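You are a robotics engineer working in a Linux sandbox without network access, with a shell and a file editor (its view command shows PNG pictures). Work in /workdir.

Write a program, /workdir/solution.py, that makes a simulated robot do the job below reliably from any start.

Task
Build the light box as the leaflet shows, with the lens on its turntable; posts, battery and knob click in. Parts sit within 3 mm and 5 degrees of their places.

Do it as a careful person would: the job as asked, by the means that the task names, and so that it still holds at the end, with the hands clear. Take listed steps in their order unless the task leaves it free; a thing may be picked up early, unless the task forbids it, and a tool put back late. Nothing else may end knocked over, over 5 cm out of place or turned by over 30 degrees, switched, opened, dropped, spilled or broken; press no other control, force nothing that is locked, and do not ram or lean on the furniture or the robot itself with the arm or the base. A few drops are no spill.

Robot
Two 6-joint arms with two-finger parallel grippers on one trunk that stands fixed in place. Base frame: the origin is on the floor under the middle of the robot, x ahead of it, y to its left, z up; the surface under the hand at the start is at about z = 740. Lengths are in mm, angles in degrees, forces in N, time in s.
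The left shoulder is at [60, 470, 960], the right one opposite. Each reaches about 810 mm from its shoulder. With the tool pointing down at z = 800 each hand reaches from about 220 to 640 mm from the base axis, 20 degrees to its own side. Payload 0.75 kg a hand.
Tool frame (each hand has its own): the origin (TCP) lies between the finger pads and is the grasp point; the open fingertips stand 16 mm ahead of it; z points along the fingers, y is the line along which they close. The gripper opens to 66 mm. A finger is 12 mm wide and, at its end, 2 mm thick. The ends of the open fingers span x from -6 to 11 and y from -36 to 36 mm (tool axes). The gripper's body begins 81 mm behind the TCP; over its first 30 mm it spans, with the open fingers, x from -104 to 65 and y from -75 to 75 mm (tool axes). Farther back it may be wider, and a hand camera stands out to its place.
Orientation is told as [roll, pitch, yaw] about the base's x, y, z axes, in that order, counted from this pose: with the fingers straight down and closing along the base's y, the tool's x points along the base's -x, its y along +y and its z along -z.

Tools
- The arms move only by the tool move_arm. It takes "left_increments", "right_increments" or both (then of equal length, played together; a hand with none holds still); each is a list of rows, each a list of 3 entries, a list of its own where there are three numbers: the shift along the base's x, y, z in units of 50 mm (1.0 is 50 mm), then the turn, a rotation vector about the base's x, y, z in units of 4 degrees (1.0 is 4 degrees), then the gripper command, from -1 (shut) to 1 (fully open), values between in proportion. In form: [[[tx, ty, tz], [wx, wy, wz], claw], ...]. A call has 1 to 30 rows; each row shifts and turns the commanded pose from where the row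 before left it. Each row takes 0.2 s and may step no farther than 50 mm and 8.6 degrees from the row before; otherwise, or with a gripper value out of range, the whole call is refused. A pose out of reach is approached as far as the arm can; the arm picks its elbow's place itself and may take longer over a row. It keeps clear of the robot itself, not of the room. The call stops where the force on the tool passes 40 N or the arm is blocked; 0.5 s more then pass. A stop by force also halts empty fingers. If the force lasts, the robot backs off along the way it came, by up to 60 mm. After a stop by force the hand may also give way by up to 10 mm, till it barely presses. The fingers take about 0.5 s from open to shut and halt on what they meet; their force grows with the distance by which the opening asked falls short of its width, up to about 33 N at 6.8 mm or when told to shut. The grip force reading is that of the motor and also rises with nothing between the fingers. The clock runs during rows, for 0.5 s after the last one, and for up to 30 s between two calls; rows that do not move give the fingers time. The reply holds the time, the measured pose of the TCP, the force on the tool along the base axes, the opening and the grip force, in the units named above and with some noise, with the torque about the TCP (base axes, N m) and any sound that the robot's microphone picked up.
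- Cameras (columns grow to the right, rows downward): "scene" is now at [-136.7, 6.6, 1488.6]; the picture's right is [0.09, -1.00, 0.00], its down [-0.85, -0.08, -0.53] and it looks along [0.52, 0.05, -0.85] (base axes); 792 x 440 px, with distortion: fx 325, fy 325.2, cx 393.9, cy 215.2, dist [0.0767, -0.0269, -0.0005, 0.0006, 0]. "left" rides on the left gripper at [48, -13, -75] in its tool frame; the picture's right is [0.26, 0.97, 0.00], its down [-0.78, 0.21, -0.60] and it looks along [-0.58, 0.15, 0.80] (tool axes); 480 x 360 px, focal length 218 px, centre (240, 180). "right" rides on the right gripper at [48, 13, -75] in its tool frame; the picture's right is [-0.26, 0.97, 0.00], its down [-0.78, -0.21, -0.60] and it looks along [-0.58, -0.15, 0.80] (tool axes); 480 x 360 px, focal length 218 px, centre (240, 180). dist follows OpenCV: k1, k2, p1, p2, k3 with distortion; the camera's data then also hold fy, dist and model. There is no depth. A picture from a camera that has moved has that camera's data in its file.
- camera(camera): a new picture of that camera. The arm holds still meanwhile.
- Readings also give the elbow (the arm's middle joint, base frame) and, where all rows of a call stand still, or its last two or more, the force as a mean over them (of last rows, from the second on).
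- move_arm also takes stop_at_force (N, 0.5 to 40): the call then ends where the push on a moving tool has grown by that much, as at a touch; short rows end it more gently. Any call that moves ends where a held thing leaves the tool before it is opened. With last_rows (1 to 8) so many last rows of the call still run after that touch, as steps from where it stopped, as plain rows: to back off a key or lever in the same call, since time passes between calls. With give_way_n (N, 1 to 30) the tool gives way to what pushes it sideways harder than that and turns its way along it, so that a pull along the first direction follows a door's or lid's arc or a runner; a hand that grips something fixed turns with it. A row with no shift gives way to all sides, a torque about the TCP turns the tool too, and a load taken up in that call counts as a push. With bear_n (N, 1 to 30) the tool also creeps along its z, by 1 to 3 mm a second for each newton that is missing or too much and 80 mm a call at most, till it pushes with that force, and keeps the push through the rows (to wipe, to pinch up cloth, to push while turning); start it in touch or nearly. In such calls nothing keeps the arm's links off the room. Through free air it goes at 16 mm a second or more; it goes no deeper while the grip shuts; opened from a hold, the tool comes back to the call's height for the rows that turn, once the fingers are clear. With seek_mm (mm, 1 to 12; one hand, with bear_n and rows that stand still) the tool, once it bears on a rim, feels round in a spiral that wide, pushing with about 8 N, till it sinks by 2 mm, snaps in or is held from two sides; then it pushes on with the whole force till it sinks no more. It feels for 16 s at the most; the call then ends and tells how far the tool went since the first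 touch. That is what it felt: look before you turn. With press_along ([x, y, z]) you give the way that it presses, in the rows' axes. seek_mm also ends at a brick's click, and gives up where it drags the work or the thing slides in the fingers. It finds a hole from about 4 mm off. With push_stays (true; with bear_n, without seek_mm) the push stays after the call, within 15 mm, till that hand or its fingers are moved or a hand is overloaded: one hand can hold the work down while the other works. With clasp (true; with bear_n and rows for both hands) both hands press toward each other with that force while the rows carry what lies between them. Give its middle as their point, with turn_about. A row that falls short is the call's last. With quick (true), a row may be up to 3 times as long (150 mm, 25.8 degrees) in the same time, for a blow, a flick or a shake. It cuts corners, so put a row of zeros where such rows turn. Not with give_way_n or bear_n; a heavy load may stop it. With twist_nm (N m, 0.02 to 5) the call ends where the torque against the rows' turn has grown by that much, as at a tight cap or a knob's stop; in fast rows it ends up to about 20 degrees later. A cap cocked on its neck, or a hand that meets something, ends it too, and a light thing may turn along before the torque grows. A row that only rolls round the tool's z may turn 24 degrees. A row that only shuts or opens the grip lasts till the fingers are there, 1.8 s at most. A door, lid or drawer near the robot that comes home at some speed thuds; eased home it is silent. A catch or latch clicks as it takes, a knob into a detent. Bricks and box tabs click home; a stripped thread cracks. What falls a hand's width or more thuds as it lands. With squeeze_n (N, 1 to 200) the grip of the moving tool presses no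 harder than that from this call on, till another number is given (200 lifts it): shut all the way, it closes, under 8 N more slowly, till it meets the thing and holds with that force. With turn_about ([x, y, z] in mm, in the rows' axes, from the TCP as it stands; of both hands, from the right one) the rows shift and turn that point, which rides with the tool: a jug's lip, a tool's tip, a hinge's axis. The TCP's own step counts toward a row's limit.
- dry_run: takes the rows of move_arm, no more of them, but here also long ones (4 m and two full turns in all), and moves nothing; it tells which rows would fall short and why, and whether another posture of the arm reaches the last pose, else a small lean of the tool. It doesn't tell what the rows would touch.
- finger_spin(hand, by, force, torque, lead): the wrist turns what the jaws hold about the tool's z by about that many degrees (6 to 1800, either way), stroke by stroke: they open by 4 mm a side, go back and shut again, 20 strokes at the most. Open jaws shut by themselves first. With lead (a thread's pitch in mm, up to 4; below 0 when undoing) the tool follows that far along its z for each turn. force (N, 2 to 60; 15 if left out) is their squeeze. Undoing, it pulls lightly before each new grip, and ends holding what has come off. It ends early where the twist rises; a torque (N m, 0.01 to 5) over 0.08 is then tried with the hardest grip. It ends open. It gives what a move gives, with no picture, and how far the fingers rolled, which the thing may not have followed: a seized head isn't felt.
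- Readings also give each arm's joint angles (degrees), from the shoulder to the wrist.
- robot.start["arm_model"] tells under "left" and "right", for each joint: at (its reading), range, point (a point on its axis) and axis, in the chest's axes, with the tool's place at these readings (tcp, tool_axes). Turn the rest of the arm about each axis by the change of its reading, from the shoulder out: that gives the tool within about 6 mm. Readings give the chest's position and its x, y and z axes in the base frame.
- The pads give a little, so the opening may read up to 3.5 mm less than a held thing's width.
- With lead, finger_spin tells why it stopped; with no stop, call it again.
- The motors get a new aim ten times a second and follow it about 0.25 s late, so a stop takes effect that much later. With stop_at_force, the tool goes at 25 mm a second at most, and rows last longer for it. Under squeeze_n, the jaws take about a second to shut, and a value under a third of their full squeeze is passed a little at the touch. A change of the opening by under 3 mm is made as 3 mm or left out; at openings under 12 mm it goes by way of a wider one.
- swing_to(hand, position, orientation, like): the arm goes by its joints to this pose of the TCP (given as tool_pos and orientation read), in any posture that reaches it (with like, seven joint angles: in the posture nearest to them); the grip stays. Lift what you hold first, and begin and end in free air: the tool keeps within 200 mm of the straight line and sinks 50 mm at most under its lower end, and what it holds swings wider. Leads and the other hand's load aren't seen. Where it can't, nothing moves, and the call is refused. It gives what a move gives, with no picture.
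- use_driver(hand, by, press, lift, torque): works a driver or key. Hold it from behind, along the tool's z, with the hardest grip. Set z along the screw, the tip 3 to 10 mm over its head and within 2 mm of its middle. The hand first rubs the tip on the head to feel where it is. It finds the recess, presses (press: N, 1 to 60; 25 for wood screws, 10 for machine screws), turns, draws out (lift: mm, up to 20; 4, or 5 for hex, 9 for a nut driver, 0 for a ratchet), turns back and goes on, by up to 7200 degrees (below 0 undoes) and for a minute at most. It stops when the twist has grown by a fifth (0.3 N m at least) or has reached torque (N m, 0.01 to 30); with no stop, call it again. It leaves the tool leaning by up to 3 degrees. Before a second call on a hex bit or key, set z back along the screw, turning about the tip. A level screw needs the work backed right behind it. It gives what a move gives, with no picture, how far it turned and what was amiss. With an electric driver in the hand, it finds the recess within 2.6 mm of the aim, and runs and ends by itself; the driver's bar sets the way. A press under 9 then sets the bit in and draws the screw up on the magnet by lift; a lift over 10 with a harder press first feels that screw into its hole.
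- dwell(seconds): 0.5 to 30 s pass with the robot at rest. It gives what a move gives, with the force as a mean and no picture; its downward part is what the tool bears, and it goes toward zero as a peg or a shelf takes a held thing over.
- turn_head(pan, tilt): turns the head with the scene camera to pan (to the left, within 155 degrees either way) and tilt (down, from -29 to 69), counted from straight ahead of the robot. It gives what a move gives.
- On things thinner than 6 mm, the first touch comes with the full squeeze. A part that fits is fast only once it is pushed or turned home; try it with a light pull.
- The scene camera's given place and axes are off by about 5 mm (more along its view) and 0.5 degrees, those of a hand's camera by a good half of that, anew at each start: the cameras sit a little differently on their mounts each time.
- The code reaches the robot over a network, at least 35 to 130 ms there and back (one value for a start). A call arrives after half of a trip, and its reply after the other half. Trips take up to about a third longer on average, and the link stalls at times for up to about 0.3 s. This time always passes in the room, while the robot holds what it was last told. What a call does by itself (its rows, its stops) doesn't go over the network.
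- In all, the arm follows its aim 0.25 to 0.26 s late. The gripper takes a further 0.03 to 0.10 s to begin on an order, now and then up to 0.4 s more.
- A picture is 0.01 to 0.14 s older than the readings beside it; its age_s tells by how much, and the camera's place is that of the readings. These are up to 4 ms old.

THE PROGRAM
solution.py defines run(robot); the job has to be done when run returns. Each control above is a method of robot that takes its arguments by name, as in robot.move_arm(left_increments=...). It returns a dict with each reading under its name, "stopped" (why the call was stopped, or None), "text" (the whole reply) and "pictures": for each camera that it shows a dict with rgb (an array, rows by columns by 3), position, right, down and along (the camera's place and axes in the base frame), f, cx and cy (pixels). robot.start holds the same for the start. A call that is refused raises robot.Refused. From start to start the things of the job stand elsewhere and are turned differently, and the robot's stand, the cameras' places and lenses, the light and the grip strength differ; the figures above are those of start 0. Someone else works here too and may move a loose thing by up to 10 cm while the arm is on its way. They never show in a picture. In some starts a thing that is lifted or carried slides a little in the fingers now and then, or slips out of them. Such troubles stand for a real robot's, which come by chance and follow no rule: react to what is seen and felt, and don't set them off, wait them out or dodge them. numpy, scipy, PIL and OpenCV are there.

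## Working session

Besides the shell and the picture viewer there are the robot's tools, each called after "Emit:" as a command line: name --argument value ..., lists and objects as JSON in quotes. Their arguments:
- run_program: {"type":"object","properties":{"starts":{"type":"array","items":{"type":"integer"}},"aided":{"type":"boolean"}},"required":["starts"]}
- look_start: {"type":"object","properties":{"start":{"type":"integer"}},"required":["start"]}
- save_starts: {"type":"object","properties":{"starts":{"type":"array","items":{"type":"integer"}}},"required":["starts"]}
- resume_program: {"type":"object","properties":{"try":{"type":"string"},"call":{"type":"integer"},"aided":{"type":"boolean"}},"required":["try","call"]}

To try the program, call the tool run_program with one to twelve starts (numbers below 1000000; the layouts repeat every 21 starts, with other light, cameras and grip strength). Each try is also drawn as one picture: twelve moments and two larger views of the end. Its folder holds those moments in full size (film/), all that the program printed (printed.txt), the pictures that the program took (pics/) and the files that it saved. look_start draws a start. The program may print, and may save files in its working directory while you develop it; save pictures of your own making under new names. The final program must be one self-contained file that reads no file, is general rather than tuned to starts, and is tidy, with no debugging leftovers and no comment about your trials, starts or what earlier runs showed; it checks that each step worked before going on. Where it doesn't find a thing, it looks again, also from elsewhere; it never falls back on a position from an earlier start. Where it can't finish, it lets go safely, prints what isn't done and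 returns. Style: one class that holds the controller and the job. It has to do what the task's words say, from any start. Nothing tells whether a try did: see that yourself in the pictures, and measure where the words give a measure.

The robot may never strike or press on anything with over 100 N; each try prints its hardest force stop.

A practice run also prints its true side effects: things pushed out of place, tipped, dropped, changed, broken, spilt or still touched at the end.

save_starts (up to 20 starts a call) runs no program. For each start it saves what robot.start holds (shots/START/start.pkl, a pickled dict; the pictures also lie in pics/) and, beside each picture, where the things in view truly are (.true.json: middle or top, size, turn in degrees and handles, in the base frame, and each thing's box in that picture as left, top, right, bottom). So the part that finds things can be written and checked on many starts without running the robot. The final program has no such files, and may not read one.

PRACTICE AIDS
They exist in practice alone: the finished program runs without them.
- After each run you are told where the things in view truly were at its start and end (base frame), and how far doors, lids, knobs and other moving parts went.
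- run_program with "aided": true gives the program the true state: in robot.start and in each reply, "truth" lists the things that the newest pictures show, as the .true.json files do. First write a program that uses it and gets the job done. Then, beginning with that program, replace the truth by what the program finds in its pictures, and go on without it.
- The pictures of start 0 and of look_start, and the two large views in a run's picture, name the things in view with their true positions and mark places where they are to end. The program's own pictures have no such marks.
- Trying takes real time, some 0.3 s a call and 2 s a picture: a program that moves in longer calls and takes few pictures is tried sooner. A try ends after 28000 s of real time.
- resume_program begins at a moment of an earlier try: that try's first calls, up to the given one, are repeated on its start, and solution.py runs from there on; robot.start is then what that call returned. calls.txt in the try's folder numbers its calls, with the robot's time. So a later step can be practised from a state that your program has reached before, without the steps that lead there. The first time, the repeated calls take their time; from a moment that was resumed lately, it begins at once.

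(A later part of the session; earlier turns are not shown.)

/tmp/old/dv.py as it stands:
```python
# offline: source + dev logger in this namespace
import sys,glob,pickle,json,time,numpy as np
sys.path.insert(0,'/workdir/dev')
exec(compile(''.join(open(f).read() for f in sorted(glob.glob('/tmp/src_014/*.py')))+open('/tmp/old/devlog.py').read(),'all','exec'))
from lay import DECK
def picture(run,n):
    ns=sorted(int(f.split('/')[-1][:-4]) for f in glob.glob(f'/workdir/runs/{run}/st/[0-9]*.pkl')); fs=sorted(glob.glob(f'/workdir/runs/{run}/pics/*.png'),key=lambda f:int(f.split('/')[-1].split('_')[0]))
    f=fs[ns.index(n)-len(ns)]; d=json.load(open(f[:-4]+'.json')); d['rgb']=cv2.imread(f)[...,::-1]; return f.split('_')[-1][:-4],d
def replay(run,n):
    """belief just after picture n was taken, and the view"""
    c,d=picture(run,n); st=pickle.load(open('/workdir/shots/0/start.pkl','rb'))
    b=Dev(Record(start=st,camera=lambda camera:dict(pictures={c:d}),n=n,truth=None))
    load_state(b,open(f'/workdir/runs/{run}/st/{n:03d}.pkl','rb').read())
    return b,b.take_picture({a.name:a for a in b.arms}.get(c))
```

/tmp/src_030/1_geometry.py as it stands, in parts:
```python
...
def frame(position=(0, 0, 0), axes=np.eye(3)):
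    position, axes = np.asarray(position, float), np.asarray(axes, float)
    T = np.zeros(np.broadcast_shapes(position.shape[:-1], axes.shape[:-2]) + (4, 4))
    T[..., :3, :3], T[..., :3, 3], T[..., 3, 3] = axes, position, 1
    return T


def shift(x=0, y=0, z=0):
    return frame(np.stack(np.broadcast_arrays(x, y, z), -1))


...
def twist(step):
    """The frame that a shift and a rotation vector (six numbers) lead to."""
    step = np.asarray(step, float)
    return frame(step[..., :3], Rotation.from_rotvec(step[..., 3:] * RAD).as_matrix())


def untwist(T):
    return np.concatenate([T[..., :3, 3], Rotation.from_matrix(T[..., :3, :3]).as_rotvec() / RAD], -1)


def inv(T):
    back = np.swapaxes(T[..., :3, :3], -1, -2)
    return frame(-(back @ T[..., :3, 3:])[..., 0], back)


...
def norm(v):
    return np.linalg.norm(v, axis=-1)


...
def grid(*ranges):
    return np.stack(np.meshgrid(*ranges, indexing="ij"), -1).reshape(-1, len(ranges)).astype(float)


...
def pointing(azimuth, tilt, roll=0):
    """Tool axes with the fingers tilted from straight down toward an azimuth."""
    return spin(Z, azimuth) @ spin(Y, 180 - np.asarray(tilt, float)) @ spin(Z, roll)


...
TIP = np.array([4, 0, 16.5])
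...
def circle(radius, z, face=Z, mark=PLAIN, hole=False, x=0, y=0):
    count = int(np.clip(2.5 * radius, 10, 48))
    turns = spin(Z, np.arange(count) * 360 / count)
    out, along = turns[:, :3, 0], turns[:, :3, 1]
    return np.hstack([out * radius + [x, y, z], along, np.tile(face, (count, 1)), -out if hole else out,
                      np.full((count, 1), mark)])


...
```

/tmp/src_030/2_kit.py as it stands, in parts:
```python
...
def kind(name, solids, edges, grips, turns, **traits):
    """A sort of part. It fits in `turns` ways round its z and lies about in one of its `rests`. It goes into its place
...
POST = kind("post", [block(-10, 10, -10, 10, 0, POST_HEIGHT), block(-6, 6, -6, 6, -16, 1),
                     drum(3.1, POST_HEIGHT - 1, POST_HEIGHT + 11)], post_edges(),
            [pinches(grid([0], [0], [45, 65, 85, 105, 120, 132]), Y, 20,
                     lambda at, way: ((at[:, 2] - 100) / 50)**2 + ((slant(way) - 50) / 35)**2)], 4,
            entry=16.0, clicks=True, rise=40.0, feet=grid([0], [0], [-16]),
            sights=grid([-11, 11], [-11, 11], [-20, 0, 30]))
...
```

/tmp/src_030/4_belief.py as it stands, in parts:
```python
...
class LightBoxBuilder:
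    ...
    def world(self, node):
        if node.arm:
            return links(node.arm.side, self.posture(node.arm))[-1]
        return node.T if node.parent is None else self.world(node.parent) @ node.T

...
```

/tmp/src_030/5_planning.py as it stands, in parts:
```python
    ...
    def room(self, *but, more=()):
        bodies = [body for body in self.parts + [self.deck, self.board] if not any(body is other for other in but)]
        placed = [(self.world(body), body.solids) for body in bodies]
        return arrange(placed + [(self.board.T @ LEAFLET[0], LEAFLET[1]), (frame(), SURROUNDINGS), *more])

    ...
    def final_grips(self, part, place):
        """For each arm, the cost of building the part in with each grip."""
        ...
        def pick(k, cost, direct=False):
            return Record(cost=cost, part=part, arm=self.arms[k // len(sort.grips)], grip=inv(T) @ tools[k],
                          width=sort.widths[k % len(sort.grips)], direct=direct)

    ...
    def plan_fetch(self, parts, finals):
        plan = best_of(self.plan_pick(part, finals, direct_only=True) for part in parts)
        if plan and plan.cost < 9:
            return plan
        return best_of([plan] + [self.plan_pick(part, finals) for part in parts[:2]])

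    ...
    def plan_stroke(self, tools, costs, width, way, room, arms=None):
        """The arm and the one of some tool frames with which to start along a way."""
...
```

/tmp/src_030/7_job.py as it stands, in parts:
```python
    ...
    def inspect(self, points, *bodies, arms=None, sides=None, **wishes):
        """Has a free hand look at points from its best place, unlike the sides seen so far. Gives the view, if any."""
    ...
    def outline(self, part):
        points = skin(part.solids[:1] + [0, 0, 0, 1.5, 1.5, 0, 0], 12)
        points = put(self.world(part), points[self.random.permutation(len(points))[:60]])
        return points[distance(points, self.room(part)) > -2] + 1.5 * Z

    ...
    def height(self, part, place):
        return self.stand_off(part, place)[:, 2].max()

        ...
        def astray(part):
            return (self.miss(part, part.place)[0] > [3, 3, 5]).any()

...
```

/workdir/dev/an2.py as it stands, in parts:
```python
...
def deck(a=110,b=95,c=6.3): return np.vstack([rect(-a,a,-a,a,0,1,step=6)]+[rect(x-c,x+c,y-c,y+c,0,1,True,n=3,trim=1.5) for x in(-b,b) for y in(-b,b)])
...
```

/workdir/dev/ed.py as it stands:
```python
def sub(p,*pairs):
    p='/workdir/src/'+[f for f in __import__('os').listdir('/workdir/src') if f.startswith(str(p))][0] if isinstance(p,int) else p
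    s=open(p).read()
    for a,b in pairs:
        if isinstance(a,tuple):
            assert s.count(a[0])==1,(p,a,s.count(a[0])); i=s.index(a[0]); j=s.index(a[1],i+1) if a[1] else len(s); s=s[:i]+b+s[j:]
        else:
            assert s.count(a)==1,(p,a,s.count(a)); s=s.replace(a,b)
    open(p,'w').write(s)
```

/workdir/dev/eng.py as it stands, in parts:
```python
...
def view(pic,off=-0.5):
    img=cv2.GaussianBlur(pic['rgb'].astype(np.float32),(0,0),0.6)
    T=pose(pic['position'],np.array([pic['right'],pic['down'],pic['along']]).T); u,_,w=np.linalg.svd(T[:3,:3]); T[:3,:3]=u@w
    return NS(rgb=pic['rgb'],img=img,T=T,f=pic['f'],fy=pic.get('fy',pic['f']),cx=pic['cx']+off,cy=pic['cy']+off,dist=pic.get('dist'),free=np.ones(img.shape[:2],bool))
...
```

```bash
cd /workdir; grep -n "def " src/5_planning.py; sed -n '/def final_grips/,/def plan_push/p' src/5_planning.py; cat /tmp/t218.py
```

```text
3:    def room(self, *but, more=()):
8:    def solve(self, arm, T, *longest):
11:    def tool_at(self, arm, q):
14:    def hand_at(self, arm, T, gap):
17:    def balls(self, arm, q, gap):
26:    def clearance(self, arm, q, gap, room, load=None, others=None):
35:    def route(self, arm, goal, margin):
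41:        def excess(q):
45:        def linked(a, b):
77:    def detours(self, arm, ends):
90:    def reach_cost(self, arm, tools, rise, leeway=0):
95:    def crowding(self, arm, tools, widths, rise, room, leeway=0):
106:    def access(self, arm, sort, T, grips, widths, rise, room, leeway=0):
116:    def final_grips(self, part, place):
120:        def costs(arm, drop):
126:    def plan_set_down(self, arm, part, grip, width, finals):
158:    def plan_hand_over(self, arm, part, grip, width, finals):
182:        def crowded(k):
196:    def plan_change(self, arm, part, grip, width, finals):
203:    def plan_pick(self, part, finals, direct_only=False):
210:        def pick(k, cost, direct=False):
229:    def plan_fetch(self, parts, finals):
235:    def footing(self, part):
241:    def room_at_rest(self, part):
246:    def remoteness(self, part, foot):
258:        def remoteness(feet):
265:    def plan_harbour(self, part, least):
276:        def surcharge(k):
288:    def strokes(self, part):
306:    def plan_stick(self, arm, starts, ends, costs, room):
312:        def crowded(k):
319:    def plan_push(self, arm, part):
340:    def plan_rake(self, arm, part):
347:    def plan_stroke(self, tools, costs, width, way, room, arms=None):
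357:    def plan_touch(self, point, gap, way, wish):
366:    def viewpoint(self, arm, points, others=None, unlike=(), nearest=130, slope=45, margin=20):
385:        def unseen(k):
    def final_grips(self, part, place):
        """For each arm, the cost of building the part in with each grip."""
        sort, room = part.kind, self.room(part)

        def costs(arm, drop):
            T, rise = shift(z=drop) @ self.deck.T @ place, sort.entry + HOVER - drop
            return self.access(arm, sort, T, sort.grips, sort.widths, rise, room)[0] + drop / 6

        return [sort.costs + np.min([costs(arm, drop) for drop in sort.drops], 0) for arm in self.arms]

    def plan_set_down(self, arm, part, grip, width, finals):
        """Where to put a part down so that a hand can take it with a final grip, or else with any."""
        sort, room = part.kind, self.room(part)
        spots = put(inv(self.board.T) @ self.deck.T, grid([-72, -36, 0, 36, 72], [-72, -36, 0, 36, 72], [0]))[:, :2]
        spots = np.vstack([spots, grid([-115, -70], [-220, -270, -320])])
        lying = each(spin(Z, np.arange(0, 360, 15)), np.array([
            shift(z=-put(rest, skin(sort.solids))[:, 2].min()) @ shift(*-put(rest, [sort.middle])[0, :2]) @ rest
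            for rest in sort.rests]))
        poses = self.board.T @ each(frame(np.c_[spots, self.ground(spots)]), lying)
        above = distance(put(shift(z=40) @ poses, sort.balls[:, :3]), room)
        beside = distance(put(shift(z=14) @ poses, sort.balls[:, :3]), room)
        costs = self.reach_cost(arm, poses @ grip, 30)
        open_ = np.flatnonzero(np.isfinite(costs) & ((np.minimum(above, beside) - sort.balls[:, 3]).min(1) > 9))
        costs = costs[open_] + self.crowding(arm, poses[open_] @ grip, np.full(len(open_), width), 30, room, 3)
        count = min(3600 // len(sort.turns), np.isfinite(costs).sum())
        keep = np.argsort(costs + self.random.uniform(0, 1, len(costs)))[:count]
        poses, costs = poses[open_][keep], costs[keep]
        plans = [Record(cost=cost + 25, pose=pose, taker=None) for cost, pose in zip(costs[:1], poses)]
        from_above = (sort.rests[0] @ sort.grips)[:, 2, 2] < -0.25
        for taker, final in zip(self.arms, np.where(from_above, finals, np.inf)):
            good = np.argsort(final)[:min(24, np.isfinite(final).sum())]
            grips = each(sort.turns[::1 + len(sort.turns) // 13], sort.grips[good])
            if len(grips) and len(poses):
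                which = np.resize(good, len(grips))
                tools = each(poses, grips)
                totals = (costs[:, None] + final[which]).ravel() + self.reach_cost(taker, tools, sort.rise)
                widths = np.resize(sort.widths[which], len(tools))
                best, cost = cheapest(totals, lambda k: self.crowding(taker, tools[k], widths[k], sort.rise, room))
                if best is not None:
                    plans.append(Record(cost=cost, pose=poses[best // len(grips)], taker=None))
        return best_of(plans)

    def plan_hand_over(self, arm, part, grip, width, finals):
        """How to hold a part out so that the other hand can take it with a final grip."""
        sort, taker, room = part.kind, self.other(arm), self.room(part)
        final = finals[taker is self.arms[1]]
        good = np.argsort(final)[:min(60, np.isfinite(final).sum())]
        grips = each(sort.turns[::1 + len(sort.turns) // 13], sort.grips[good])
        which, radii = np.resize(good, len(grips)), arm.hand[:, 3]
        gaps = np.full(len(grips), 30.0)
        for leaving, coming in ((0, 0), (25, 0), (0, 25)):
            giving = self.hand_at(arm, grip @ shift(z=-leaving), opening(width))
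            taking = self.hand_at(taker, grips @ shift(z=-coming), opening(sort.widths[which]))
            gaps = np.minimum(gaps, apart(taking, radii, giving, radii))
        grips, which, gaps = grips[gaps > 4], which[gaps > 4], gaps[gaps > 4]
        if not len(grips):
            return None
        turns = pointing(*grid(np.arange(-120, 121, 20), np.arange(0, 106, 15), [-90, -45, 0, 45, 90, 180]).T)
        poses = turns @ inv(frame(axes=grip[:3, :3])) @ frame(-sort.middle)
        poses = each(frame(grid([330, 410], [-140, -70, 0, 70, 140], [1030, 1080])), poses)
        costs = self.reach_cost(arm, poses @ grip, 0) + 1.5 * (1 - poses[:, 2, 2]) + (poses[:, 2, 3] - 900) / 150
        keep = np.argsort(costs + self.random.uniform(0, 1.5, len(costs)))[:min(400, np.isfinite(costs).sum())]
        poses, tools = poses[keep], each(poses[keep], grips)
        totals = (costs[keep, None] + final[which] + 15 / gaps).ravel() + self.reach_cost(taker, tools, 0)
        load = Record(T=inv(grip), kind=sort)

        def crowded(k):
            giving, taking = self.solve(arm, poses[k // len(grips)] @ grip), self.solve(taker, tools[k] @ shift(z=-20))
            gap = np.minimum(self.clearance(arm, giving, WIDEST, room, load),
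                             self.clearance(taker, taking, WIDEST, room))
            (a, a_radii), (b, b_radii) = self.balls(arm, giving, width), self.balls(taker, taking, width)
            return np.where((gap > 25) & (apart(a[:, -12:], a_radii[-12:], b, b_radii) > 20)
                            & (apart(a, a_radii, b[:, -12:], b_radii[-12:]) > 20), 0, np.inf)

        best, cost = cheapest(totals, crowded)
        if best is None:
            return None
        return Record(cost=cost, pose=poses[best // len(grips)], taker=taker, grip=grips[best % len(grips)],
                      width=sort.widths[which[best % len(grips)]])

    def plan_change(self, arm, part, grip, width, finals):
        """The best way from a grip to a final one."""
        plans = [self.plan_set_down(arm, part, grip, width, finals)] if part.kind.set_down else []
        if not any(plan and plan.cost < 25 for plan in plans):
            plans.append(self.plan_hand_over(arm, part, grip, width, finals))
        return best_of(plans)

    def plan_pick(self, part, finals, direct_only=False):
        """The arm and grip with which to take up a resting part."""
        sort, room, T = part.kind, self.room(part), self.world(part)
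        costs, tools = (np.concatenate(column) for column in zip(*[
            self.access(arm, sort, T, sort.grips, sort.widths, sort.rise, room, min(self.setbacks / 2, 2))
            for arm in self.arms]))

        def pick(k, cost, direct=False):
            return Record(cost=cost, part=part, arm=self.arms[k // len(sort.grips)], grip=inv(T) @ tools[k],
                          width=sort.widths[k % len(sort.grips)], direct=direct)

        costs += self.random.uniform(0, self.setbacks, len(costs))
        direct = costs + np.concatenate(finals)
        plans = [pick(direct.argmin(), direct.min(), True)] if np.isfinite(direct.min()) else []
        if direct.min() > 9 and not direct_only:
            costs = costs + np.tile(sort.costs, 2)
            for k in np.argsort(costs + self.random.uniform(0, 2, len(costs)))[:min(30, np.isfinite(costs).sum())]:
                plan = pick(k, costs[k] + 3)
                change = self.plan_change(plan.arm, part, plan.grip, plan.width, finals)
                if change:
                    plan.cost += change.cost
                    plans.append(plan)
                if sum(plan.cost < 25 for plan in plans) > 3 or len(plans) > 7:
                    break
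        return best_of(plans)

    def plan_fetch(self, parts, finals):
        plan = best_of(self.plan_pick(part, finals, direct_only=True) for part in parts)
        if plan and plan.cost < 9:
            return plan
        return best_of([plan] + [self.plan_pick(part, finals) for part in parts[:2]])

    def footing(self, part):
        """The level frame on the board under a lying part, y along its width, and the part's sizes from there."""
        x, y, _ = put(part.T, [part.kind.middle])[0]
        foot = shift(x, y, BOARD_TOP) @ spin(Z, 90 + np.arctan2(part.T[1, 0], part.T[0, 0]) / RAD)
        return foot, np.abs(put(inv(foot) @ part.T, skin(part.solids[:1]))).max(0)

    def room_at_rest(self, part):
        """What will stand round a part once the hands have put back their loads."""
        loads = [arm.load for arm in self.arms if arm.load]
        return self.room(part, *loads, more=[(self.board.T @ load.origin, load.solids) for load in loads])

    def remoteness(self, part, foot):
        """A function that tells how far, round the things on the board, and turned, footings of a part lie from one."""
        corner, cell = np.array([-100, -420]), 5
        cells = grid(np.arange(70), np.arange(170)).reshape(70, 170, 2) * cell + corner
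        taken = distance(put(self.board.T, np.dstack([cells, np.full((70, 170), BOARD_TOP + 10)])), self.room(part)) < 0
        gaps = cell * (cv2.distanceTransform(np.uint8(~taken), cv2.DIST_L2, 5) - 0.5)
        toll = np.interp(gaps - self.footing(part)[1][:2].min(), [-30, 0, 25], [80, 12, 0])
        ways = 10 * np.maximum(norm(cells - foot[:2, 3]), cell) - 9 * cell
        steps = cell * norm(grid(np.arange(-2, 3), np.arange(-2, 3))).reshape(5, 5)
        for _ in range(80):
            ways = np.minimum(ways, grey_erosion(ways, structure=-steps) + toll)

        def remoteness(feet):
            turn = np.arccos(np.clip(np.abs(feet[..., :3, 0] @ foot[:3, 0]), 0, 1)) / RAD
            way = sample(ways.T.astype(np.float32) - 1e4, (feet[..., :2, 3] - corner) / cell) + 1e4
            return np.hypot(way, turn * (part.solids[0, 6] == 0))

        return remoteness

    def plan_harbour(self, part, least):
        """The nearest footing, at least so far off, on and round which a hand can take a part."""
        (foot, size), rise, room = self.footing(part), part.kind.rise, self.room_at_rest(part)
        choices = grid(np.arange(20, 171, 15), np.arange(-300, 361, 15), np.arange(-90, 90, 15))
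        feet = shift(*choices[:, :2].T, BOARD_TOP) @ spin(Z, choices[:, 2])
        feet = feet[distance(put(self.board.T @ feet, contour(size, part.solids[0, 6], 15)), room).min(1) > 12]
        tools = self.board.T @ each(feet, shift(z=0.65 * size[2]) @ pointing(0, [22.5, 37.5, 45, 52.5]) @ frame(-PAD))
        remoteness = self.remoteness(part, foot)(feet)
        remoteness[remoteness < least] = np.inf
        near, plans = frame(grid([-5, 5], [-5, 5], [0])), []

        def surcharge(k):
            around = each(near, tools[k])
            widths = np.full(len(around), 2 * size[1])
            costs = self.reach_cost(arm, around, rise) + self.crowding(arm, around, widths, rise, room)
            return costs.reshape(len(near), -1).max(0)

        for arm in self.arms:
            costs = np.repeat(remoteness, 4) / 25 + np.where(self.reach_cost(arm, tools, rise, -1) < 9, 0, np.inf)
            best, cost = cheapest(costs, surcharge, 64, 80)
            plans += [] if best is None else [Record(cost=cost, foot=feet[best // 4])]
        return best_of(plans)

    def strokes(self, part):
        """Straight strokes of a stick at a lying part: for each step the stick's frame, the part's footing,
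        and a penalty for what the part has brushed against so far."""
        (foot, size), is_round = self.footing(part), part.solids[0, 6]
        half, rounding, asides = ((0, 0), size[0] + 6, [0]) if is_round else (size[:2], 11.5, np.arange(-36, 37, 6))
        azimuth, aside = grid(np.arange(0, 360, 7.5), asides).T
        lines = spin(Z, azimuth) @ shift(y=aside)
        ahead = put(lines, grid(np.arange(-90, 1), [0], [0]))[..., :2]
        backs = 91 - (norm(np.maximum(np.abs(ahead) - half, 0)) < rounding + 9).argmax(1)
        rods = (lines @ shift(-backs))[backs < 91, None] @ shift(np.arange(0, 100, 3))
        feet = foot @ pushed(half, rounding, rods[..., 0, 3] + 1j * rods[..., 1, 3])
        gaps = distance(put(self.board.T @ feet, contour(size, is_round, 6)), self.room_at_rest(part)).min(-1)
        gaps = np.minimum(gaps, (BOARD_SOLIDS[0, 3:5] - np.abs(feet[..., :2, 3] - BOARD_SOLIDS[0, :2])).min(-1) - 14)
        brushes, jams = (np.maximum(np.minimum(gaps[:, :1], margin) - np.minimum.accumulate(gaps, 1), 0)
                         for margin in (11 if is_round else 5, 1))
        penalty = brushes**(3 if is_round else 2) / 3 + 4 * jams**2
        return self.board.T @ foot @ rods @ shift(z=STICK_HEIGHT), feet, penalty

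    def plan_stick(self, arm, starts, ends, costs, room):
        """The one of some strokes that an arm can best make with a post."""
        stick = arm.load or Record(T=inv(POST.grips[STICK_GRIPS][0]), kind=POST)
        poses = np.array([shift(z=STICK_LIFT) @ starts, starts, (starts + ends) / 2, ends, shift(z=STICK_LIFT) @ ends])
        q = self.solve(arm, poses @ inv(stick.T))

        def crowded(k):
            gap = self.clearance(arm, q[:, k], 20, room, stick).min(0)
            return np.where(gap > 1, 5 / np.abs(gap), np.inf)

        best, cost = cheapest(costs + strain(arm, q).max(0), crowded, 96, 60)
        return None if best is None else Record(cost=cost, which=best)

    def plan_push(self, arm, part):
exec(open('/workdir/dev/dv.py').read())
import time
st=pickle.load(open('/workdir/shots/8/start.pkl','rb'))
b=Dev(Record(start=st,n=0,truth=None)); b.deck.T=b.board.T=shift(440,-115,770)
for a in b.arms: a.read=a.aim=a.order=PARKED.copy()
b.parts=b.parts[1:]
for s,p in STEPS[:4]:
    x=b.new_part(s,p,FIXED); x.parent=b.deck; x.place=p
for y in (-205,-255): b.new_part(RAIL,shift(60,y,-22),FIXED)
T=shift(178,-95,-7)@spin(Y,99)@frame(-POST.middle)
f=b.new_part(POST,T,FIXED); print(put(b.world(f),[[0,0,-16],[0,0,150]]))
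for sb in (1,4):
    b.setbacks=sb
    for k in (4,5):
        fin=b.final_grips(f,STEPS[k][1]); t=time.time()
        p=b.plan_fetch([f],fin); print(sb,k,'fallen',p and (p.cost,p.arm.name,p.direct),time.time()-t)
    r=b.loose(POST)[0]; fin=b.final_grips(r,STEPS[4][1]); print('racked finals',[np.isfinite(x).sum() for x in fin])
    for a in b.arms:
        c=b.access(a,POST,b.world(f),POST.grips,POST.widths,POST.rise,b.room(f),2)[0]; print(a.name,np.isfinite(c).sum(),c.min())
```

```bash
cd /workdir/dev; python3 - <<'E'
from ed import sub
sub(2,
('''    `precision`. Unless a `convincing` share of its edges is met it may have been moved, a doubt that lasts for
    `patience` setbacks. Its `sights` are watched from as near as `nearest`, at about a `slope`."""''',
'''    `precision`; it stands by itself from `footing` mm short of the bottom. Unless a `convincing` share of its edges is
    met it may have been moved, a doubt that lasts for `patience` setbacks. Its `sights` are watched from as near as
    `nearest`, at about a `slope`."""'''.replace("`footing`","`steady`")),
('''                    convincing=0, patience=1, sights=circle(solids[0, 3] + 2, 2)[:, :3], nearest=120, slope=45)''',
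'''                    steady=max(traits["entry"] - 5, 3), convincing=0, patience=1,
                    sights=circle(solids[0, 3] + 2, 2)[:, :3], nearest=120, slope=45)'''),
('''            entry=16.0, clicks=True, rise=40.0, feet=grid([0], [0], [-16]),''',
'''            entry=16.0, steady=5, clicks=True, rise=40.0, feet=grid([0], [0], [-16]),'''))
sub(7,
('''self.height(part, place) < max(sort.entry - 5, 3)''','''self.height(part, place) < sort.steady'''),
('''        """Slides the deck back toward its first place with a fingertip, a little harder each time. It swings toward the
        end of its near side that is pushed, so the end away from the racks is preferred."""''',
'''        """Slides the deck back toward its first place with a fingertip, a little harder each time. It swings toward the
        end of its near side that is pushed: the end away from the racks, or nearer the middle once it has turned."""'''),
('''            way, ahead = np.sign(untwist(inv(self.board.T) @ self.deck.T)[5] - 10), self.deck.T[:3, 0]
            choices = grid([-23 * way, -35 * way], np.arange(30, 61, 7.5), np.arange(-90, 91, 30))
            tools = self.deck.T @ shift(-120, 70 * way, -10) @ pointing(*choices.T) @ frame(-TIP)
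            plan = self.plan_stroke(tools, np.zeros(len(tools)), 0, 24 * ahead, self.room(), [self.arms[int(way < 0)]])
''','''            aside = np.interp(untwist(inv(self.board.T) @ self.deck.T)[5], [8, 24], [-70, -10])
            choices, ahead = grid([23, 35], np.arange(30, 61, 7.5), np.arange(-90, 91, 30)), self.deck.T[:3, 0]
            tools = self.deck.T @ shift(-120, aside, -10) @ pointing(*choices.T) @ frame(-TIP)
            plan = self.plan_stroke(tools, np.zeros(len(tools)), 0, 24 * ahead, self.room(), self.arms[1:])
'''),
('''twist(gone * np.array([0.75, 0.3 * way, 0, 0, 0, -0.28 * way]))''','''twist(gone * np.array([0.75, aside / 230, 0, 0, 0, -aside / 250]))'''),
)
E
grep -n "def look" -A32 ../src/4_belief.py; grep -n "def fit" -A60 ../src/4_belief.py; ls /workdir/dev; ls /workdir/runs | tail -30
```

```text
180:    def look(self, arm=None, *bodies):
181-        """Takes a picture and fits the deck and some bodies to it. The view tells each body's share of edges met."""
182-        view = self.take_picture(arm)
183-        if arm:
184-            self.mask_fingers(view)
185-        self.doubt(self.deck, [0.15, 0.15, 0.001, 0.001, 0.001, 0.03])
186-        view.deck_met = self.fit(view, self.deck, 0.55)
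187-        view.met = [self.fit(view, body) for body in bodies]
188-        return view
189-
190-    def mask_fingers(self, view):
191-        fingers = np.ones_like(view.free)
192-        for way in (-1, 1):
193-            corners = (np.vstack([FINGER, FINGER_ROOT]) + [0, view.arm.gap / 2, 0]) * [1, way, 1]
194-            blank_out(fingers, project(view, put(inv(view.camera.T), corners)))
195-        view.free *= cv2.erode(fingers, np.ones((7, 7)))
196-
197-    def blockers(self, but=None):
198-        """Balls of the arms that may stand in a line of sight."""
199-        sets = [self.balls(arm, self.posture(arm), arm.gap) for arm in self.arms if arm is not but]
200-        return np.vstack([np.c_[centres, radii] for centres, radii in sets])
201-
202-    def edges_in_view(self, view, body, T):
203-        edges = body.edges[facing(inv(T)[:3, 3], body.edges)[0]]
204-        points = put(T, edges[:, :3])
205-        edges = edges[(points[:, 2] > 15) & (sample(view.free, project(view, points)) > 0.99)]
206-        if body.solids is not None:
207-            eye = self.world(view.camera)
208-            room = self.room(body, more=[(eye @ T, body.solids)] * (len(body.solids) > 1))
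209-            edges = edges[~hidden(eye[:3, 3], put(eye @ T, edges[:, :3]), room, self.blockers(view.arm))]
210-        return edges
211-
212-    def match(self, view, body, T, cov):
240:    def fit(self, view, body, least=0.45):
241-        """Corrects the state by a body's edges in a view, if enough of them are met. Gives their share, or 0."""
242-        T, A, cov = self.expect(view, body)
243-        match, bold, mishap = self.match(view, body, T, cov), None, self.mishap(body)
244-        if match.met < (0.66 if self.held(body) else 0.88) and not body.fast:
245-            bold = self.match(view, body, T, cov + mishap)
246-            needed = max(match.met + 0.1, 0.85 if body is self.deck else 0.6)
247-            if bold.met > needed and bold.count > max(match.count + 4, 25):
248-                self.cov[body.at, body.at] += mishap
249-                match, cov = bold, cov + mishap
250-        if match.met < least:
251-            return 0.0
252-        gain = np.linalg.solve(cov, A @ self.cov).T
253-        for _ in range(3):
254-            self.correct(gain @ untwist(inv(self.world(body)) @ self.world(view.camera) @ T @ twist(match.step)))
255-        self.cov -= gain @ (cov - match.cov) @ gain.T
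256-        self.cov = (self.cov + self.cov.T) / 2
257-        if match is bold and self.held(body):
258-            self.cov[body.at, body.at] += mishap / 9
259-        return match.met
260-
261-    def turn_battery(self, view, part):
262-        """Tells the battery's sides apart by its outline, its ends by label and seam, and its faces by the label."""
263-        def marks_seen(T):
264-            way = np.sign(inv(T)[1, 3])
265-            points = grid(np.arange(4, 60, 0.5), [13 * way], np.arange(-20, 21, 2))[:, ::-1]
266-            face = np.log(sample(view.image.min(2), project(view, put(T, points))) + 30).reshape(-1, 21)
267-            rows, white = np.median(face, 1), face > np.median(face) + 0.35
268-            seam = max(abs(rows[k - 3] + rows[k + 3] - 2 * rows[k]) - abs(rows[k - 3] - rows[k + 3])
269-                       for k in range(19, 28))
270-            return 3 * (white[58:98].mean() - white[14:54].mean()) + min(seam, 0.2), white[58:98].mean() > 0.04, way
271-
272-        middle, first, cov, choices = frame(part.kind.middle), part.T, self.cov.copy(), []
273-        for turn in middle @ spin(Y, [0, 90, 180, 270]) @ inv(middle):
274-            self.turn_over(part, turn)
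275-            T, _, prior = self.expect(view, part)
276-            if (match := self.match(view, part, T, prior)).met:
277-                merit, labelled, way = marks_seen(T @ twist(match.step))
278-                face = spin(Z, 180 * (labelled == (way > 0)))
279-                choices.append(Record(cost=-match.met - merit, turn=turn @ face))
280-            part.T, self.cov = first, cov.copy()
281-        if choices:
282-            self.turn_over(part, best_of(choices).turn)
283-
284-    def turn_over(self, part, turn):
285-        """Gives a part's frame another place in the part."""
286-        part.T, carry = part.T @ turn, adjoint(inv(turn))
287-        self.cov[part.at] = carry @ self.cov[part.at]
288-        self.cov[:, part.at] = self.cov[:, part.at] @ carry.T
289-
290-    def unexplained(self, view):
291-        """The pixels on which neither the robot nor a known raised thing lies."""
292-        mask, back = view.free.copy(), inv(self.world(view.camera))
293-        placed = [(self.world(part), part.solids) for part in self.parts]
294-        placed += [(base.T, base.solids[1:] * [1, 1, 0, 1, 1, 0, 1] + [0, 0, -8, 0, 0, 12, 0])
295-                   for base in (self.deck, self.board)]
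296-        for T, solids in placed:
297-            for solid in solids:
298-                points = put(back @ T, skin([solid + [0, 0, 0, 2, 2, 1, 0]], max(solid[3:6]) / 2))
299-                if points[:, 2].min() > 10:
300-                    blank_out(mask, project(view, points))
all.sh
an1.py
an2.py
an3.py
an4.py
an5.py
an6.py
an7.py
b1.py
base.py
chk.py
cmp.py
console.py
console2.py
core0.py
cr1.py
cr2.py
cr3.py
cr4.py
cr5.py
cr6.py
cr7.py
crop.py
crop2.py
crop3.py
det.py
devlog.py
dump.py
dv.py
e1.py
e2.py
e3.py
e4.py
ed.py
eng.py
find.py
lay.py
lenscrop.py
m1.py
m2.py
m3.py
m4.py
m5.py
mock.py
model.py
mv.py
only.py
ortho.py
ovs.py
plan1.py
plan2.py
plan3.py
plan4.py
pregrasp.py
r1.py
r2.py
reg.py
sim.py
t1.py
t2.py
t3.py
t4.py
t5.py
t6.py
x1.py
x2.py
x3.py
027_start163
027_start165
027_start166
027_start177
028_start163
029_start163
030_start189
030_start191
030_start192
030_start194
030_start196
030_start198
030_start199
030_start201
030_start203
030_start205
030_start206
030_start208
031_start211
031_start214
031_start216
031_start217
031_start218
031_start219
031_start221
031_start223
031_start225
031_start228
031_start229
031_start230
```

```bash
cd /workdir/dev; python3 - <<'E'
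from ed import sub
sub(7,
('''[8, 24], [-70, -10])''','''[8, 28], [-70, -15])'''),
('''        lying, sides, seen = [part for part in self.parts if part.place is not None and not part.fast], [], False
        for part in lying:''','''        built, sides, seen = [part for part in self.parts if part.place is not None], [], False
        posts, lying = [part for part in built if part.kind is POST], [part for part in built if not part.fast]
        for part in lying:'''),
('''            view = self.inspect(points, *lying, sides=sides, nearest=240)
            seen = seen | (np.array(view.met if view else [0] * len(lying)) > 0)''',
'''            view = self.inspect(points, *posts, *lying, sides=sides, nearest=240)
            seen = seen | (np.array(view.met[len(posts):] if view else [0] * len(lying)) > 0)'''),
('''                view = self.inspect(self.outline(part), part, nearest=part.kind.nearest)
                if view and view.met[0] and astray(part):''',
'''                view = self.inspect(self.outline(part), *posts, part, nearest=part.kind.nearest)
                if view and view.met[-1] and astray(part):'''),
('''                parts = [part for part in parts if norm((self.world(part) - self.deck.T @ place)[:2, 3]) < 25] or parts
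                finals = self.final_grips(parts[0], place)
                strays, racked = ([part for part in parts if part.racked == flag] for flag in (False, True))
                if plan := self.plan_fetch(strays, finals) or self.plan_fetch(racked, finals):
                    self.pick(plan)
''','''                parts = [part for part in parts if norm((self.world(part) - self.deck.T @ place)[:2, 3]) < 25] or parts
                strays, racked = ([part for part in parts if part.racked == flag] for flag in (False, True))
                finals, anyhow = self.final_grips((strays + racked)[0], place), [sort.costs] * 2
                if plan := (self.plan_fetch(strays, finals) or self.plan_fetch(strays * (sort is POST), anyhow)
                            or self.plan_fetch(racked, finals)):
                    self.pick(plan)
'''),
)
E
sed -n 1,179p ../src/4_belief.py; cat all.sh; cat /workdir/runs/031_start218/printed.txt; cat /workdir/runs/031_start219/printed.txt; cat /workdir/runs/031_start217/printed.txt
```

```text
# ---------------------------------------------------------------- the job

DRIFT = [0.7, 0.7, 0.7, 0.15, 0.15, 0.15]  # what an arm's error changes by from posture to posture
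SLIDE = np.array([1.5, 0.4, 1.5, 0.4, 1.5, 0.4])  # how a part may shift between the pads
KNOCK = np.array([6, 6, 0.01, 0.01, 0.01, 2])  # how a thing may shift on its support
LEAN = np.array([0, 0, 0.4, 1, 1, 0])  # how it may lie across a step, for each degree
TOPPLED = np.array([3, 3, 4, 3, 3, 8])  # how well a fallen post is known from one view
FIXED = [0.01] * 6


def strain(arm, q, leeway=0):
    """Cost of postures; infinite beyond the joints' limits."""
    q = q - arm.offset
    over = np.stack([(42 - q[..., 2]) / 10, (30 - q[..., 4]) / 8, (q[..., 4] - 105) / 8,
                     (np.abs(q[..., 3]) - 120) / 25, (np.abs(q[..., 5]) - 135) / 20], -1)
    allowed = ((q > LOWEST_JOINTS - leeway * SPARE) & (q < HIGHEST_JOINTS + leeway * SPARE)).all(-1)
    return np.where(allowed, (np.maximum(over, 0)**2).sum(-1), np.inf)


def cheapest(costs, surcharge, chunk=48, patience=30):
    """Index and total of the least cost, working out the dear surcharge only where it can matter."""
    order = np.argsort(costs)[:np.isfinite(costs).sum()]
    best, least = None, np.inf
    for at in range(0, min(len(order), chunk * patience), chunk):
        some = order[at:at + chunk]
        if costs[some[0]] + 0.3 >= least:
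            break
        totals = costs[some] + surcharge(some)
        if totals.min() < least:
            best, least = some[totals.argmin()], totals.min()
    return best, least


def best_of(plans):
    return min((plan for plan in plans if plan), key=lambda plan: plan.cost, default=None)


def apart(a, a_radii, b, b_radii):
    """The least gap between two sets of balls."""
    squares = dot(a, a)[..., :, None] + dot(b, b)[..., None, :] - 2 * a @ np.swapaxes(b, -1, -2)
    return (np.sqrt(np.maximum(squares, 0)) - a_radii[:, None] - b_radii).min((-1, -2))


def opening(width):
    return np.minimum(width + 16, WIDEST)


class LightBoxBuilder:
    """Sees, plans and moves. A step that goes wrong raises an error and is tried again."""

    def __init__(self, robot):
        self.robot = robot
        self.random = np.random.default_rng(0)
        self.nodes, self.cov = [], np.zeros((0, 0))
        self.arms = [self.new_arm("left", -1), self.new_arm("right", 1)]
        self.neck = self.new_node("neck", None, frame(), FIXED)
        self.head = self.new_node("scene", self.neck, frame(), [5, 5, 8, 0.6, 0.6, 0.6])
        self.deck = self.new_node("deck", None, frame(), FIXED, edges=DECK_EDGES, solids=DECK_SOLIDS)
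        self.board = self.new_node("board", None, frame(), FIXED, solids=BOARD_SOLIDS)
        self.parts, self.illusions, self.released = [], [], {}
        self.clicked, self.setbacks = False, 0
        for sort, T in RACKED:
            part = self.new_part(sort, T, [1, 0.7, 0.7, 0.7, 0.7, 2 if sort is POST else 0.5])
            part.sure = part.fast = part.racked = True
        self.take_readings(robot.start)
        for arm in self.arms:
            self.rest(arm)

    # ------------------------------------------------------------ what is where

    def new_node(self, name, parent, T, spread, **more):
        """A frame that hangs on another one and takes six numbers of the filter's state."""
        at = len(self.cov)
        node = Record(name=name, parent=parent, T=T, at=slice(at, at + 6),
                      arm=None, solids=None, tint=None, fast=False, lean=0)
        vars(node).update(more)
        self.cov = np.pad(self.cov, (0, 6))
        self.nodes.append(node)
        self.doubt(node, spread)
        return node

    def new_arm(self, name, side):
        arm = Record(name=name, side=side, offset=np.zeros(6), claw=1.0, load=None, width=0.0, hand=hand_balls(side))
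        arm.hand[:, 3] += np.where(arm.hand[:, 4] == 0, 4, 1.2 - arm.hand[:, 2] / 40)
        arm.joints = self.new_node("joints", None, frame(), [1, 1, 1, 2.5, 2.5, 4], arm=arm)
        arm.flange = self.new_node("flange", arm.joints, frame(), [1.5, 1.5, 1.5, 0.3, 0.3, 0.3])
        arm.tool = self.new_node("fingers", arm.flange, frame(), DRIFT, edges=finger_edges(WIDEST), fast=True)
        arm.camera = self.new_node(name, arm.tool, camera_mount(side), [2.5, 2.5, 2.5, 0.3, 0.3, 0.3])
        return arm

    def new_part(self, sort, T, spread):
        part = self.new_node(sort.name, self.board, T, spread, kind=sort, edges=sort.edges, solids=sort.solids,
                             tint=sort.tint, place=None, sure=False, racked=False)
        self.parts.append(part)
        return part

    def other(self, arm):
        return self.arms[arm is self.arms[0]]

    def held(self, body):
        return any(body.parent is arm.tool for arm in self.arms)

    def ground(self, points):
        """Height of table, board, rack or deck under points in the board's frame."""
        T = inv(self.deck.T) @ self.board.T
        on_deck = points[..., :2] @ T[:2, :2].T + T[:2, 3]
        return np.maximum(top_of(BOARD_SOLIDS, points), top_of(DECK_SOLIDS[:2], on_deck))

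    def posture(self, arm):
        return arm.read + arm.offset

    def world(self, node):
        if node.arm:
            return links(node.arm.side, self.posture(node.arm))[-1]
        return node.T if node.parent is None else self.world(node.parent) @ node.T

    def doubt(self, node, spread, about=frame(), anew=False):
        """Widens, or sets anew, the uncertainty of a node, by spreads along the axes of `about`."""
        if anew:
            self.cov[node.at], self.cov[:, node.at] = 0, 0
        carry = adjoint(about)
        self.cov[node.at, node.at] += carry @ np.diag(np.square(spread)) @ carry.T

    def hang(self, part, parent, spread, about):
        """Makes a part ride with another frame; `about` is given in the base frame."""
        T = self.world(part)
        part.parent, part.T, part.fast, part.lean = parent, inv(self.world(parent)) @ T, False, 0
        self.doubt(part, spread, inv(T) @ about, anew=True)

    def influence(self, node, into):
        """How the filter's state moves a node, as a step of the frame `into`."""
        A = np.zeros((6, len(self.cov)))
        while node is not None:
            if node.arm:
                A[:, node.at] = joint_steps(node.arm.side, self.posture(node.arm), into)
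            else:
                A[:, node.at] = adjoint(inv(into) @ self.world(node))
            node = node.parent
        return A

    def uncertainty(self, part):
        """How far a part's feet may lie from where they are thought to be over the deck; height counts half."""
        spreads = []
        for foot in frame(put(self.world(part), part.kind.feet)):
            A = (self.influence(part, foot) - self.influence(self.deck, foot))[:3] * [[1], [1], [0.5]]
            spreads.append(np.linalg.eigvalsh(A @ self.cov @ A.T)[-1])
        return np.sqrt(max(spreads))

    def correct(self, change):
        for node in self.nodes:
            if node.arm:
                node.arm.offset = node.arm.offset + change[node.at]
            else:
                node.T = node.T @ twist(change[node.at])

    def take_readings(self, reply):
        for arm in self.arms:
            axes = Rotation.from_euler("xyz", reply[arm.name + "_orientation"], degrees=True).as_matrix()
            arm.read = joints_for(arm.side, frame(reply[arm.name + "_tool_pos"], axes) @ pointing(0, 0))
            arm.gap = reply[arm.name + "_finger_gap"]

    # ------------------------------------------------------------ seeing

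    def take_picture(self, arm=None):
        """A view through a hand's camera, or through the head's."""
        camera = arm.camera if arm else self.head
        picture = self.robot.camera(camera=camera.name)["pictures"][camera.name]
        axes = np.array([picture["right"], picture["down"], picture["along"]]).T
        T = frame(picture["position"], Rotation.from_matrix(axes).as_matrix())
        view = Record(camera=camera, arm=arm, image=cv2.GaussianBlur(picture["rgb"].astype(np.float32), (0, 0), 0.6),
                      focal=np.array([picture["f"], picture.get("fy", picture["f"])]), dist=picture.get("dist"),
                      centre=np.array([picture["cx"], picture["cy"]]) - 0.5)
        view.free = np.pad(np.ones(np.subtract(view.image.shape[:2], 12), np.float32), 6)
        if arm:
            arm.read = joints_for(arm.side, T @ inv(camera_mount(arm.side)))
        else:
            self.neck.T = T
        return view

#!/bin/bash
# all.sh [layouts]: mock on two cores
export OMP_NUM_THREADS=1 OPENBLAS_NUM_THREADS=1; L=(${@:-$(seq 0 20)}); h=$(( (${#L[@]}+1)/2 ))
python3 sim.py ${L[@]:0:h} > /tmp/a.txt 2>&1 & python3 sim.py ${L[@]:h} > /tmp/b.txt 2>&1; wait
cat /tmp/a.txt /tmp/b.txt | sed -E 's/## TROUBLE//g; s/The light box is built/OK/; s/## GAVE UP step/XX/g' | cut -c1-${W:-260}
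Trouble: the post is not home.
Trouble: the post can't be brought to its place.
Trouble: the post can't be brought to its place.
Trouble: the post can't be brought to its place.
Trouble: the post can't be brought to its place.
Trouble: the post can't be brought to its place.
Trouble: the post can't be brought to its place.
Trouble: the post can't be brought to its place.
Trouble: the post can't be brought to its place.
Not done: fitting the post, fitting the post, fitting the post, fitting the post, fitting the backdrop, fitting the diffuser, fitting the diffuser, fitting the rail, fitting the rail, fitting the light bar, fitting the light bar.
Trouble: the lens is not home.
Trouble: the battery can't be brought to its place.
Not done: fitting the lens, fitting the rail, fitting the rail.
Trouble: the lens is not home.
Trouble: the lens is not home.
Trouble: the lens is not home.
Trouble: the fingers met something on their way to the battery.
Not done: fitting the turntable, fitting the lens, fitting the rail, fitting the rail, fitting the light bar, fitting the light bar.
```

```bash
cd /workdir/dev; python3 - <<'E'
from ed import sub
sub(7,
('''                finals, anyhow = self.final_grips((strays + racked)[0], place), [sort.costs] * 2
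                if plan := (self.plan_fetch(strays, finals) or self.plan_fetch(strays * (sort is POST), anyhow)
                            or self.plan_fetch(racked, finals)):
                    self.pick(plan)
''','''                finals = self.final_grips((strays + racked)[0], place)
                plan = self.plan_fetch(strays, finals)
                if not (plan or sort.set_down):
                    plan = self.plan_fetch(strays, [sort.costs] * 2) or self.plan_fetch(racked, finals)
                if plan:
                    self.pick(plan)
'''))
E
cd /workdir; cat build.sh; cat dev/sim.py | head -60; ./build.sh dev; cd dev; time OMP_NUM_THREADS=1 W=210 ./all.sh 0 7 10 9 14 8 16 19
```

```text
#!/bin/bash
# build.sh            -> final;  build.sh dev [stop_at] [state.pkl]
cd /workdir; cat src/*.py > solution.py
if [ "$1" = dev ]; then cat dev/devlog.py >> solution.py; echo "STOP_AT = ${2:-99}" >> solution.py
  if [ -n "$3" ]; then n=$(basename $3 .pkl); n=${n##*_}; echo "RESUME = (int('$n'), '$(base64 -w0 $3)')" >> solution.py; echo resume at call $n; fi
fi
[ -n "$EXTRA" ] && cat $EXTRA >> solution.py
python3 -c "import runpy; runpy.run_path('solution.py')" && wc -l solution.py
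"""kinematic dry run of the whole job: sim.py layouts..."""
from dv import *
import dv, mock
K={'turntable':TURNTABLE,'red ringed lens':LENS,'dimmer knob':KNOB,'lamp battery':BATTERY,'top rail':RAIL,'light bar':BAR}
class Fake:
    class Refused(Exception): pass
    def __init__(s,n):
        s.start=pickle.load(open(f'/workdir/shots/{n}/start.pkl','rb')); s.n=0; s.t=0; s.truth=None; s.reply=dict(s.start); s.b=None
    def turn_head(s,**k): pass
    def move_arm(s,**k):
        (name,rows),=k.items(); name=name.split('_')[0]; arm=[a for a in s.b.arms if a.name==name][0]
        assert len(rows)<=30
        for by,turn,claw in rows: assert norm(np.array(by))<=1 and norm(np.array(turn))*4<=8.6,(by,turn)
        s.n+=1; s.t+=.2*len(rows)+.6; s.pending=arm,claw
        return dict(s.reply,stopped=None)
class Sim(Dev):
    def take_readings(s,reply):
        if not hasattr(s.robot,'pending'): return super().take_readings(reply)
    def send(s,arm,orders):
        if sys._getframe(1).f_code.co_name=='bear_down': s.clicked=True
        LightBoxBuilder.send(s,arm,orders); arm.read=arm.aim.copy(); arm.gap=max((arm.claw+1)*33,arm.width-.6 if arm.claw==-1 and sys._getframe(3).f_code.co_name!='bring_tips' else 0)
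    def find_deck(s): s.board.T=s.deck.T=shift(*DECK[s.n%21],770)
    def take_picture(s,arm=None): s.robot.t+=.1; s.robot.pics+=1; return Record(arm=arm)
    def mask_fingers(s,view):
        if hasattr(view,'free'): super().mask_fingers(view)
    def fit(s,view,body,*a): s.cov[body.at]*=.2; s.cov[:,body.at]*=.2; return .9
    def uncertainty(s,part): return .4
    def turn_battery(s,v,p): pass
    def push(s,arm,part,plan):
        a=s.footing(part)[0]; super().push(arm,part,plan); b=s.footing(part)[0]; st=untwist(inv(a)@b)
        n=s.random.normal(size=6)*[.06*norm(st[:2]),.06*norm(st[:2]),0,0,0,.25*abs(st[5])+.15*norm(st[:2])]
        T=b@twist(n)@inv(b)@part.T
        if distance(put(s.board.T@shift(z=3)@T,skin(part.solids)),s.room(part,arm.load)).min()>0: part.T=T
    def forget(s,part): super().forget(part); s.hid.append(part)
    def spot(s,view,sort,spots=WORK_AREA,least=0):
        c=[p for p in s.hid if p.kind is sort and norm(spots-put(p.T,[sort.middle])[0,:2]).min()<5]
        if not c: return None
        s.hid=[p for p in s.hid if p is not c[0]]; return s.new_part(sort,c[0].T,FIXED)
def go(n):
    r=Fake(n); r.pics=0; b=Sim(r); r.b=b; b.n=n; b.hid=[]; lines=[]
    dv.log=lambda *a: lines.append('%4d %5.0f '%(r.n,r.t)+' '*DEPTH[0]+' '.join(map(str,a))); dv.print=dv.log
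    for t in mock.truths(n):
        k=K.get(t['name'])
        if k:
            T=shift(t['centre'][0]-DECK[n%21][0],t['centre'][1]-DECK[n%21][1],0)@spin(Z,t['yaw']+(90 if k is RAIL else -90 if k is BATTERY else 0))@k.rests[0]@frame(-k.middle)
            b.hid.append(Record(kind=k,T=settled(k,T,lambda p:top_of(BOARD_SOLIDS,p))[0]))
    if not any(p.kind is KNOB for p in b.hid): b.hid.append(Record(kind=KNOB,T=shift(*{4:(77,350),10:(175,272),19:(177,286)}[n%21],-22)))
    t=time.time(); dv.STOP_AT=int(os.environ.get('STOP',99))
    try: b.build()
    except SystemExit: pass
    except Exception: lines.append('EXC '+traceback.format_exc())
    open(f'/tmp/sim{n}.txt','w').write('\n'.join(lines)+'\n')
    import re
    o=''
    for l in lines:
        w=l.split()
        if '=====' in l: o+=' |'+w[3]
        elif '> pick' in l: o+=' '+w[4][4:].split('.')[0]
        elif '> insert' in l: o+=w[4][0]+(w[5][4:] if len(w)>5 else '')
        elif '> hand_over' in l: o+='H'
2523 solution.py
0 t792 calls374 pics140 cpu33 |0 1r |1 0r |2 2r |3 R 1*l 8S 4r |4 1r |5 1l |6 1l |7 1l |8 6l18 |9 7Hr |10 1l |11 7r |12 2r |13 3r |14 2r  OK.
7 t966 calls446 pics161 cpu35 |0 2r |1~~~ 1r |2 R 1**l 8S 2r |3 14S 4r |4 1r |5 1l |6 1l |7 1l |8 10l18 |9 7Hr |10 1l |11 10Hl |12 2r |13 8r |14 2r~~  OK.
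10 t923 calls427 pics154 cpu32 |0 1r |1~~~ 0r |2 R 1*l 8S 2r |3 3r |4 1r |5 1l |6 1l |7 1l |8 10Hr |9 6Hr |10 2l |11 7r |12 2r |13 4r |14 2r~~  OK.
9 t957 calls448 pics160 cpu39 |0 1r |1~~ 0r |2 R 1*l 7S 2r |3 R 1*l 8S 4r |4 1r |5 1l |6 1l |7 1l |8 8Hr |9 7Hr |10 1l |11 7r |12 2r |13 2r |14 2r  OK.
14 t1004 calls462 pics168 cpu41 |0 1r |1~~~ 0r |2 R 1***l 5r |3 R 1**l 6r |4 1r |5 1l |6 1l |7 1l |8 10l18 |9 7Hr |10 1l |11 10Hl |12 2r |13 8r |14 2r~~  OK.
8 t799 calls389 pics146 cpu34 |0 0r |1 0r |2 R 1**l 4r |3 14S 4r |4 1r |5 1r |6 1r |7 1l |8 8Hr |9 7Hr |10 2l |11 3r |12 2r |13 2r |14 2r  OK.
16 t1027 calls472 pics172 cpu43 |0 1r |1~~~ 1r |2 R 1***l 4r |3 R 2**r 9S 4r |4 1r |5 1l |6 1l |7 1l |8 10l18 |9 7Hr |10 1l |11 10Hl |12 2r |13 4r |14 2r~~  OK.
19 t980 calls454 pics163 cpu36 |0 2r |1~~~ 0r |2 R 1*l 8S 2r |3 R 0*r 3r |4 1r |5 1l |6 1l |7 1l |8 10Hr18 |9 6Hr |10 2l |11 7r |12 2r |13 4r |14 2r~~  OK.
real	2m34.814s
user	4m35.773s
sys	0m14.542s
```

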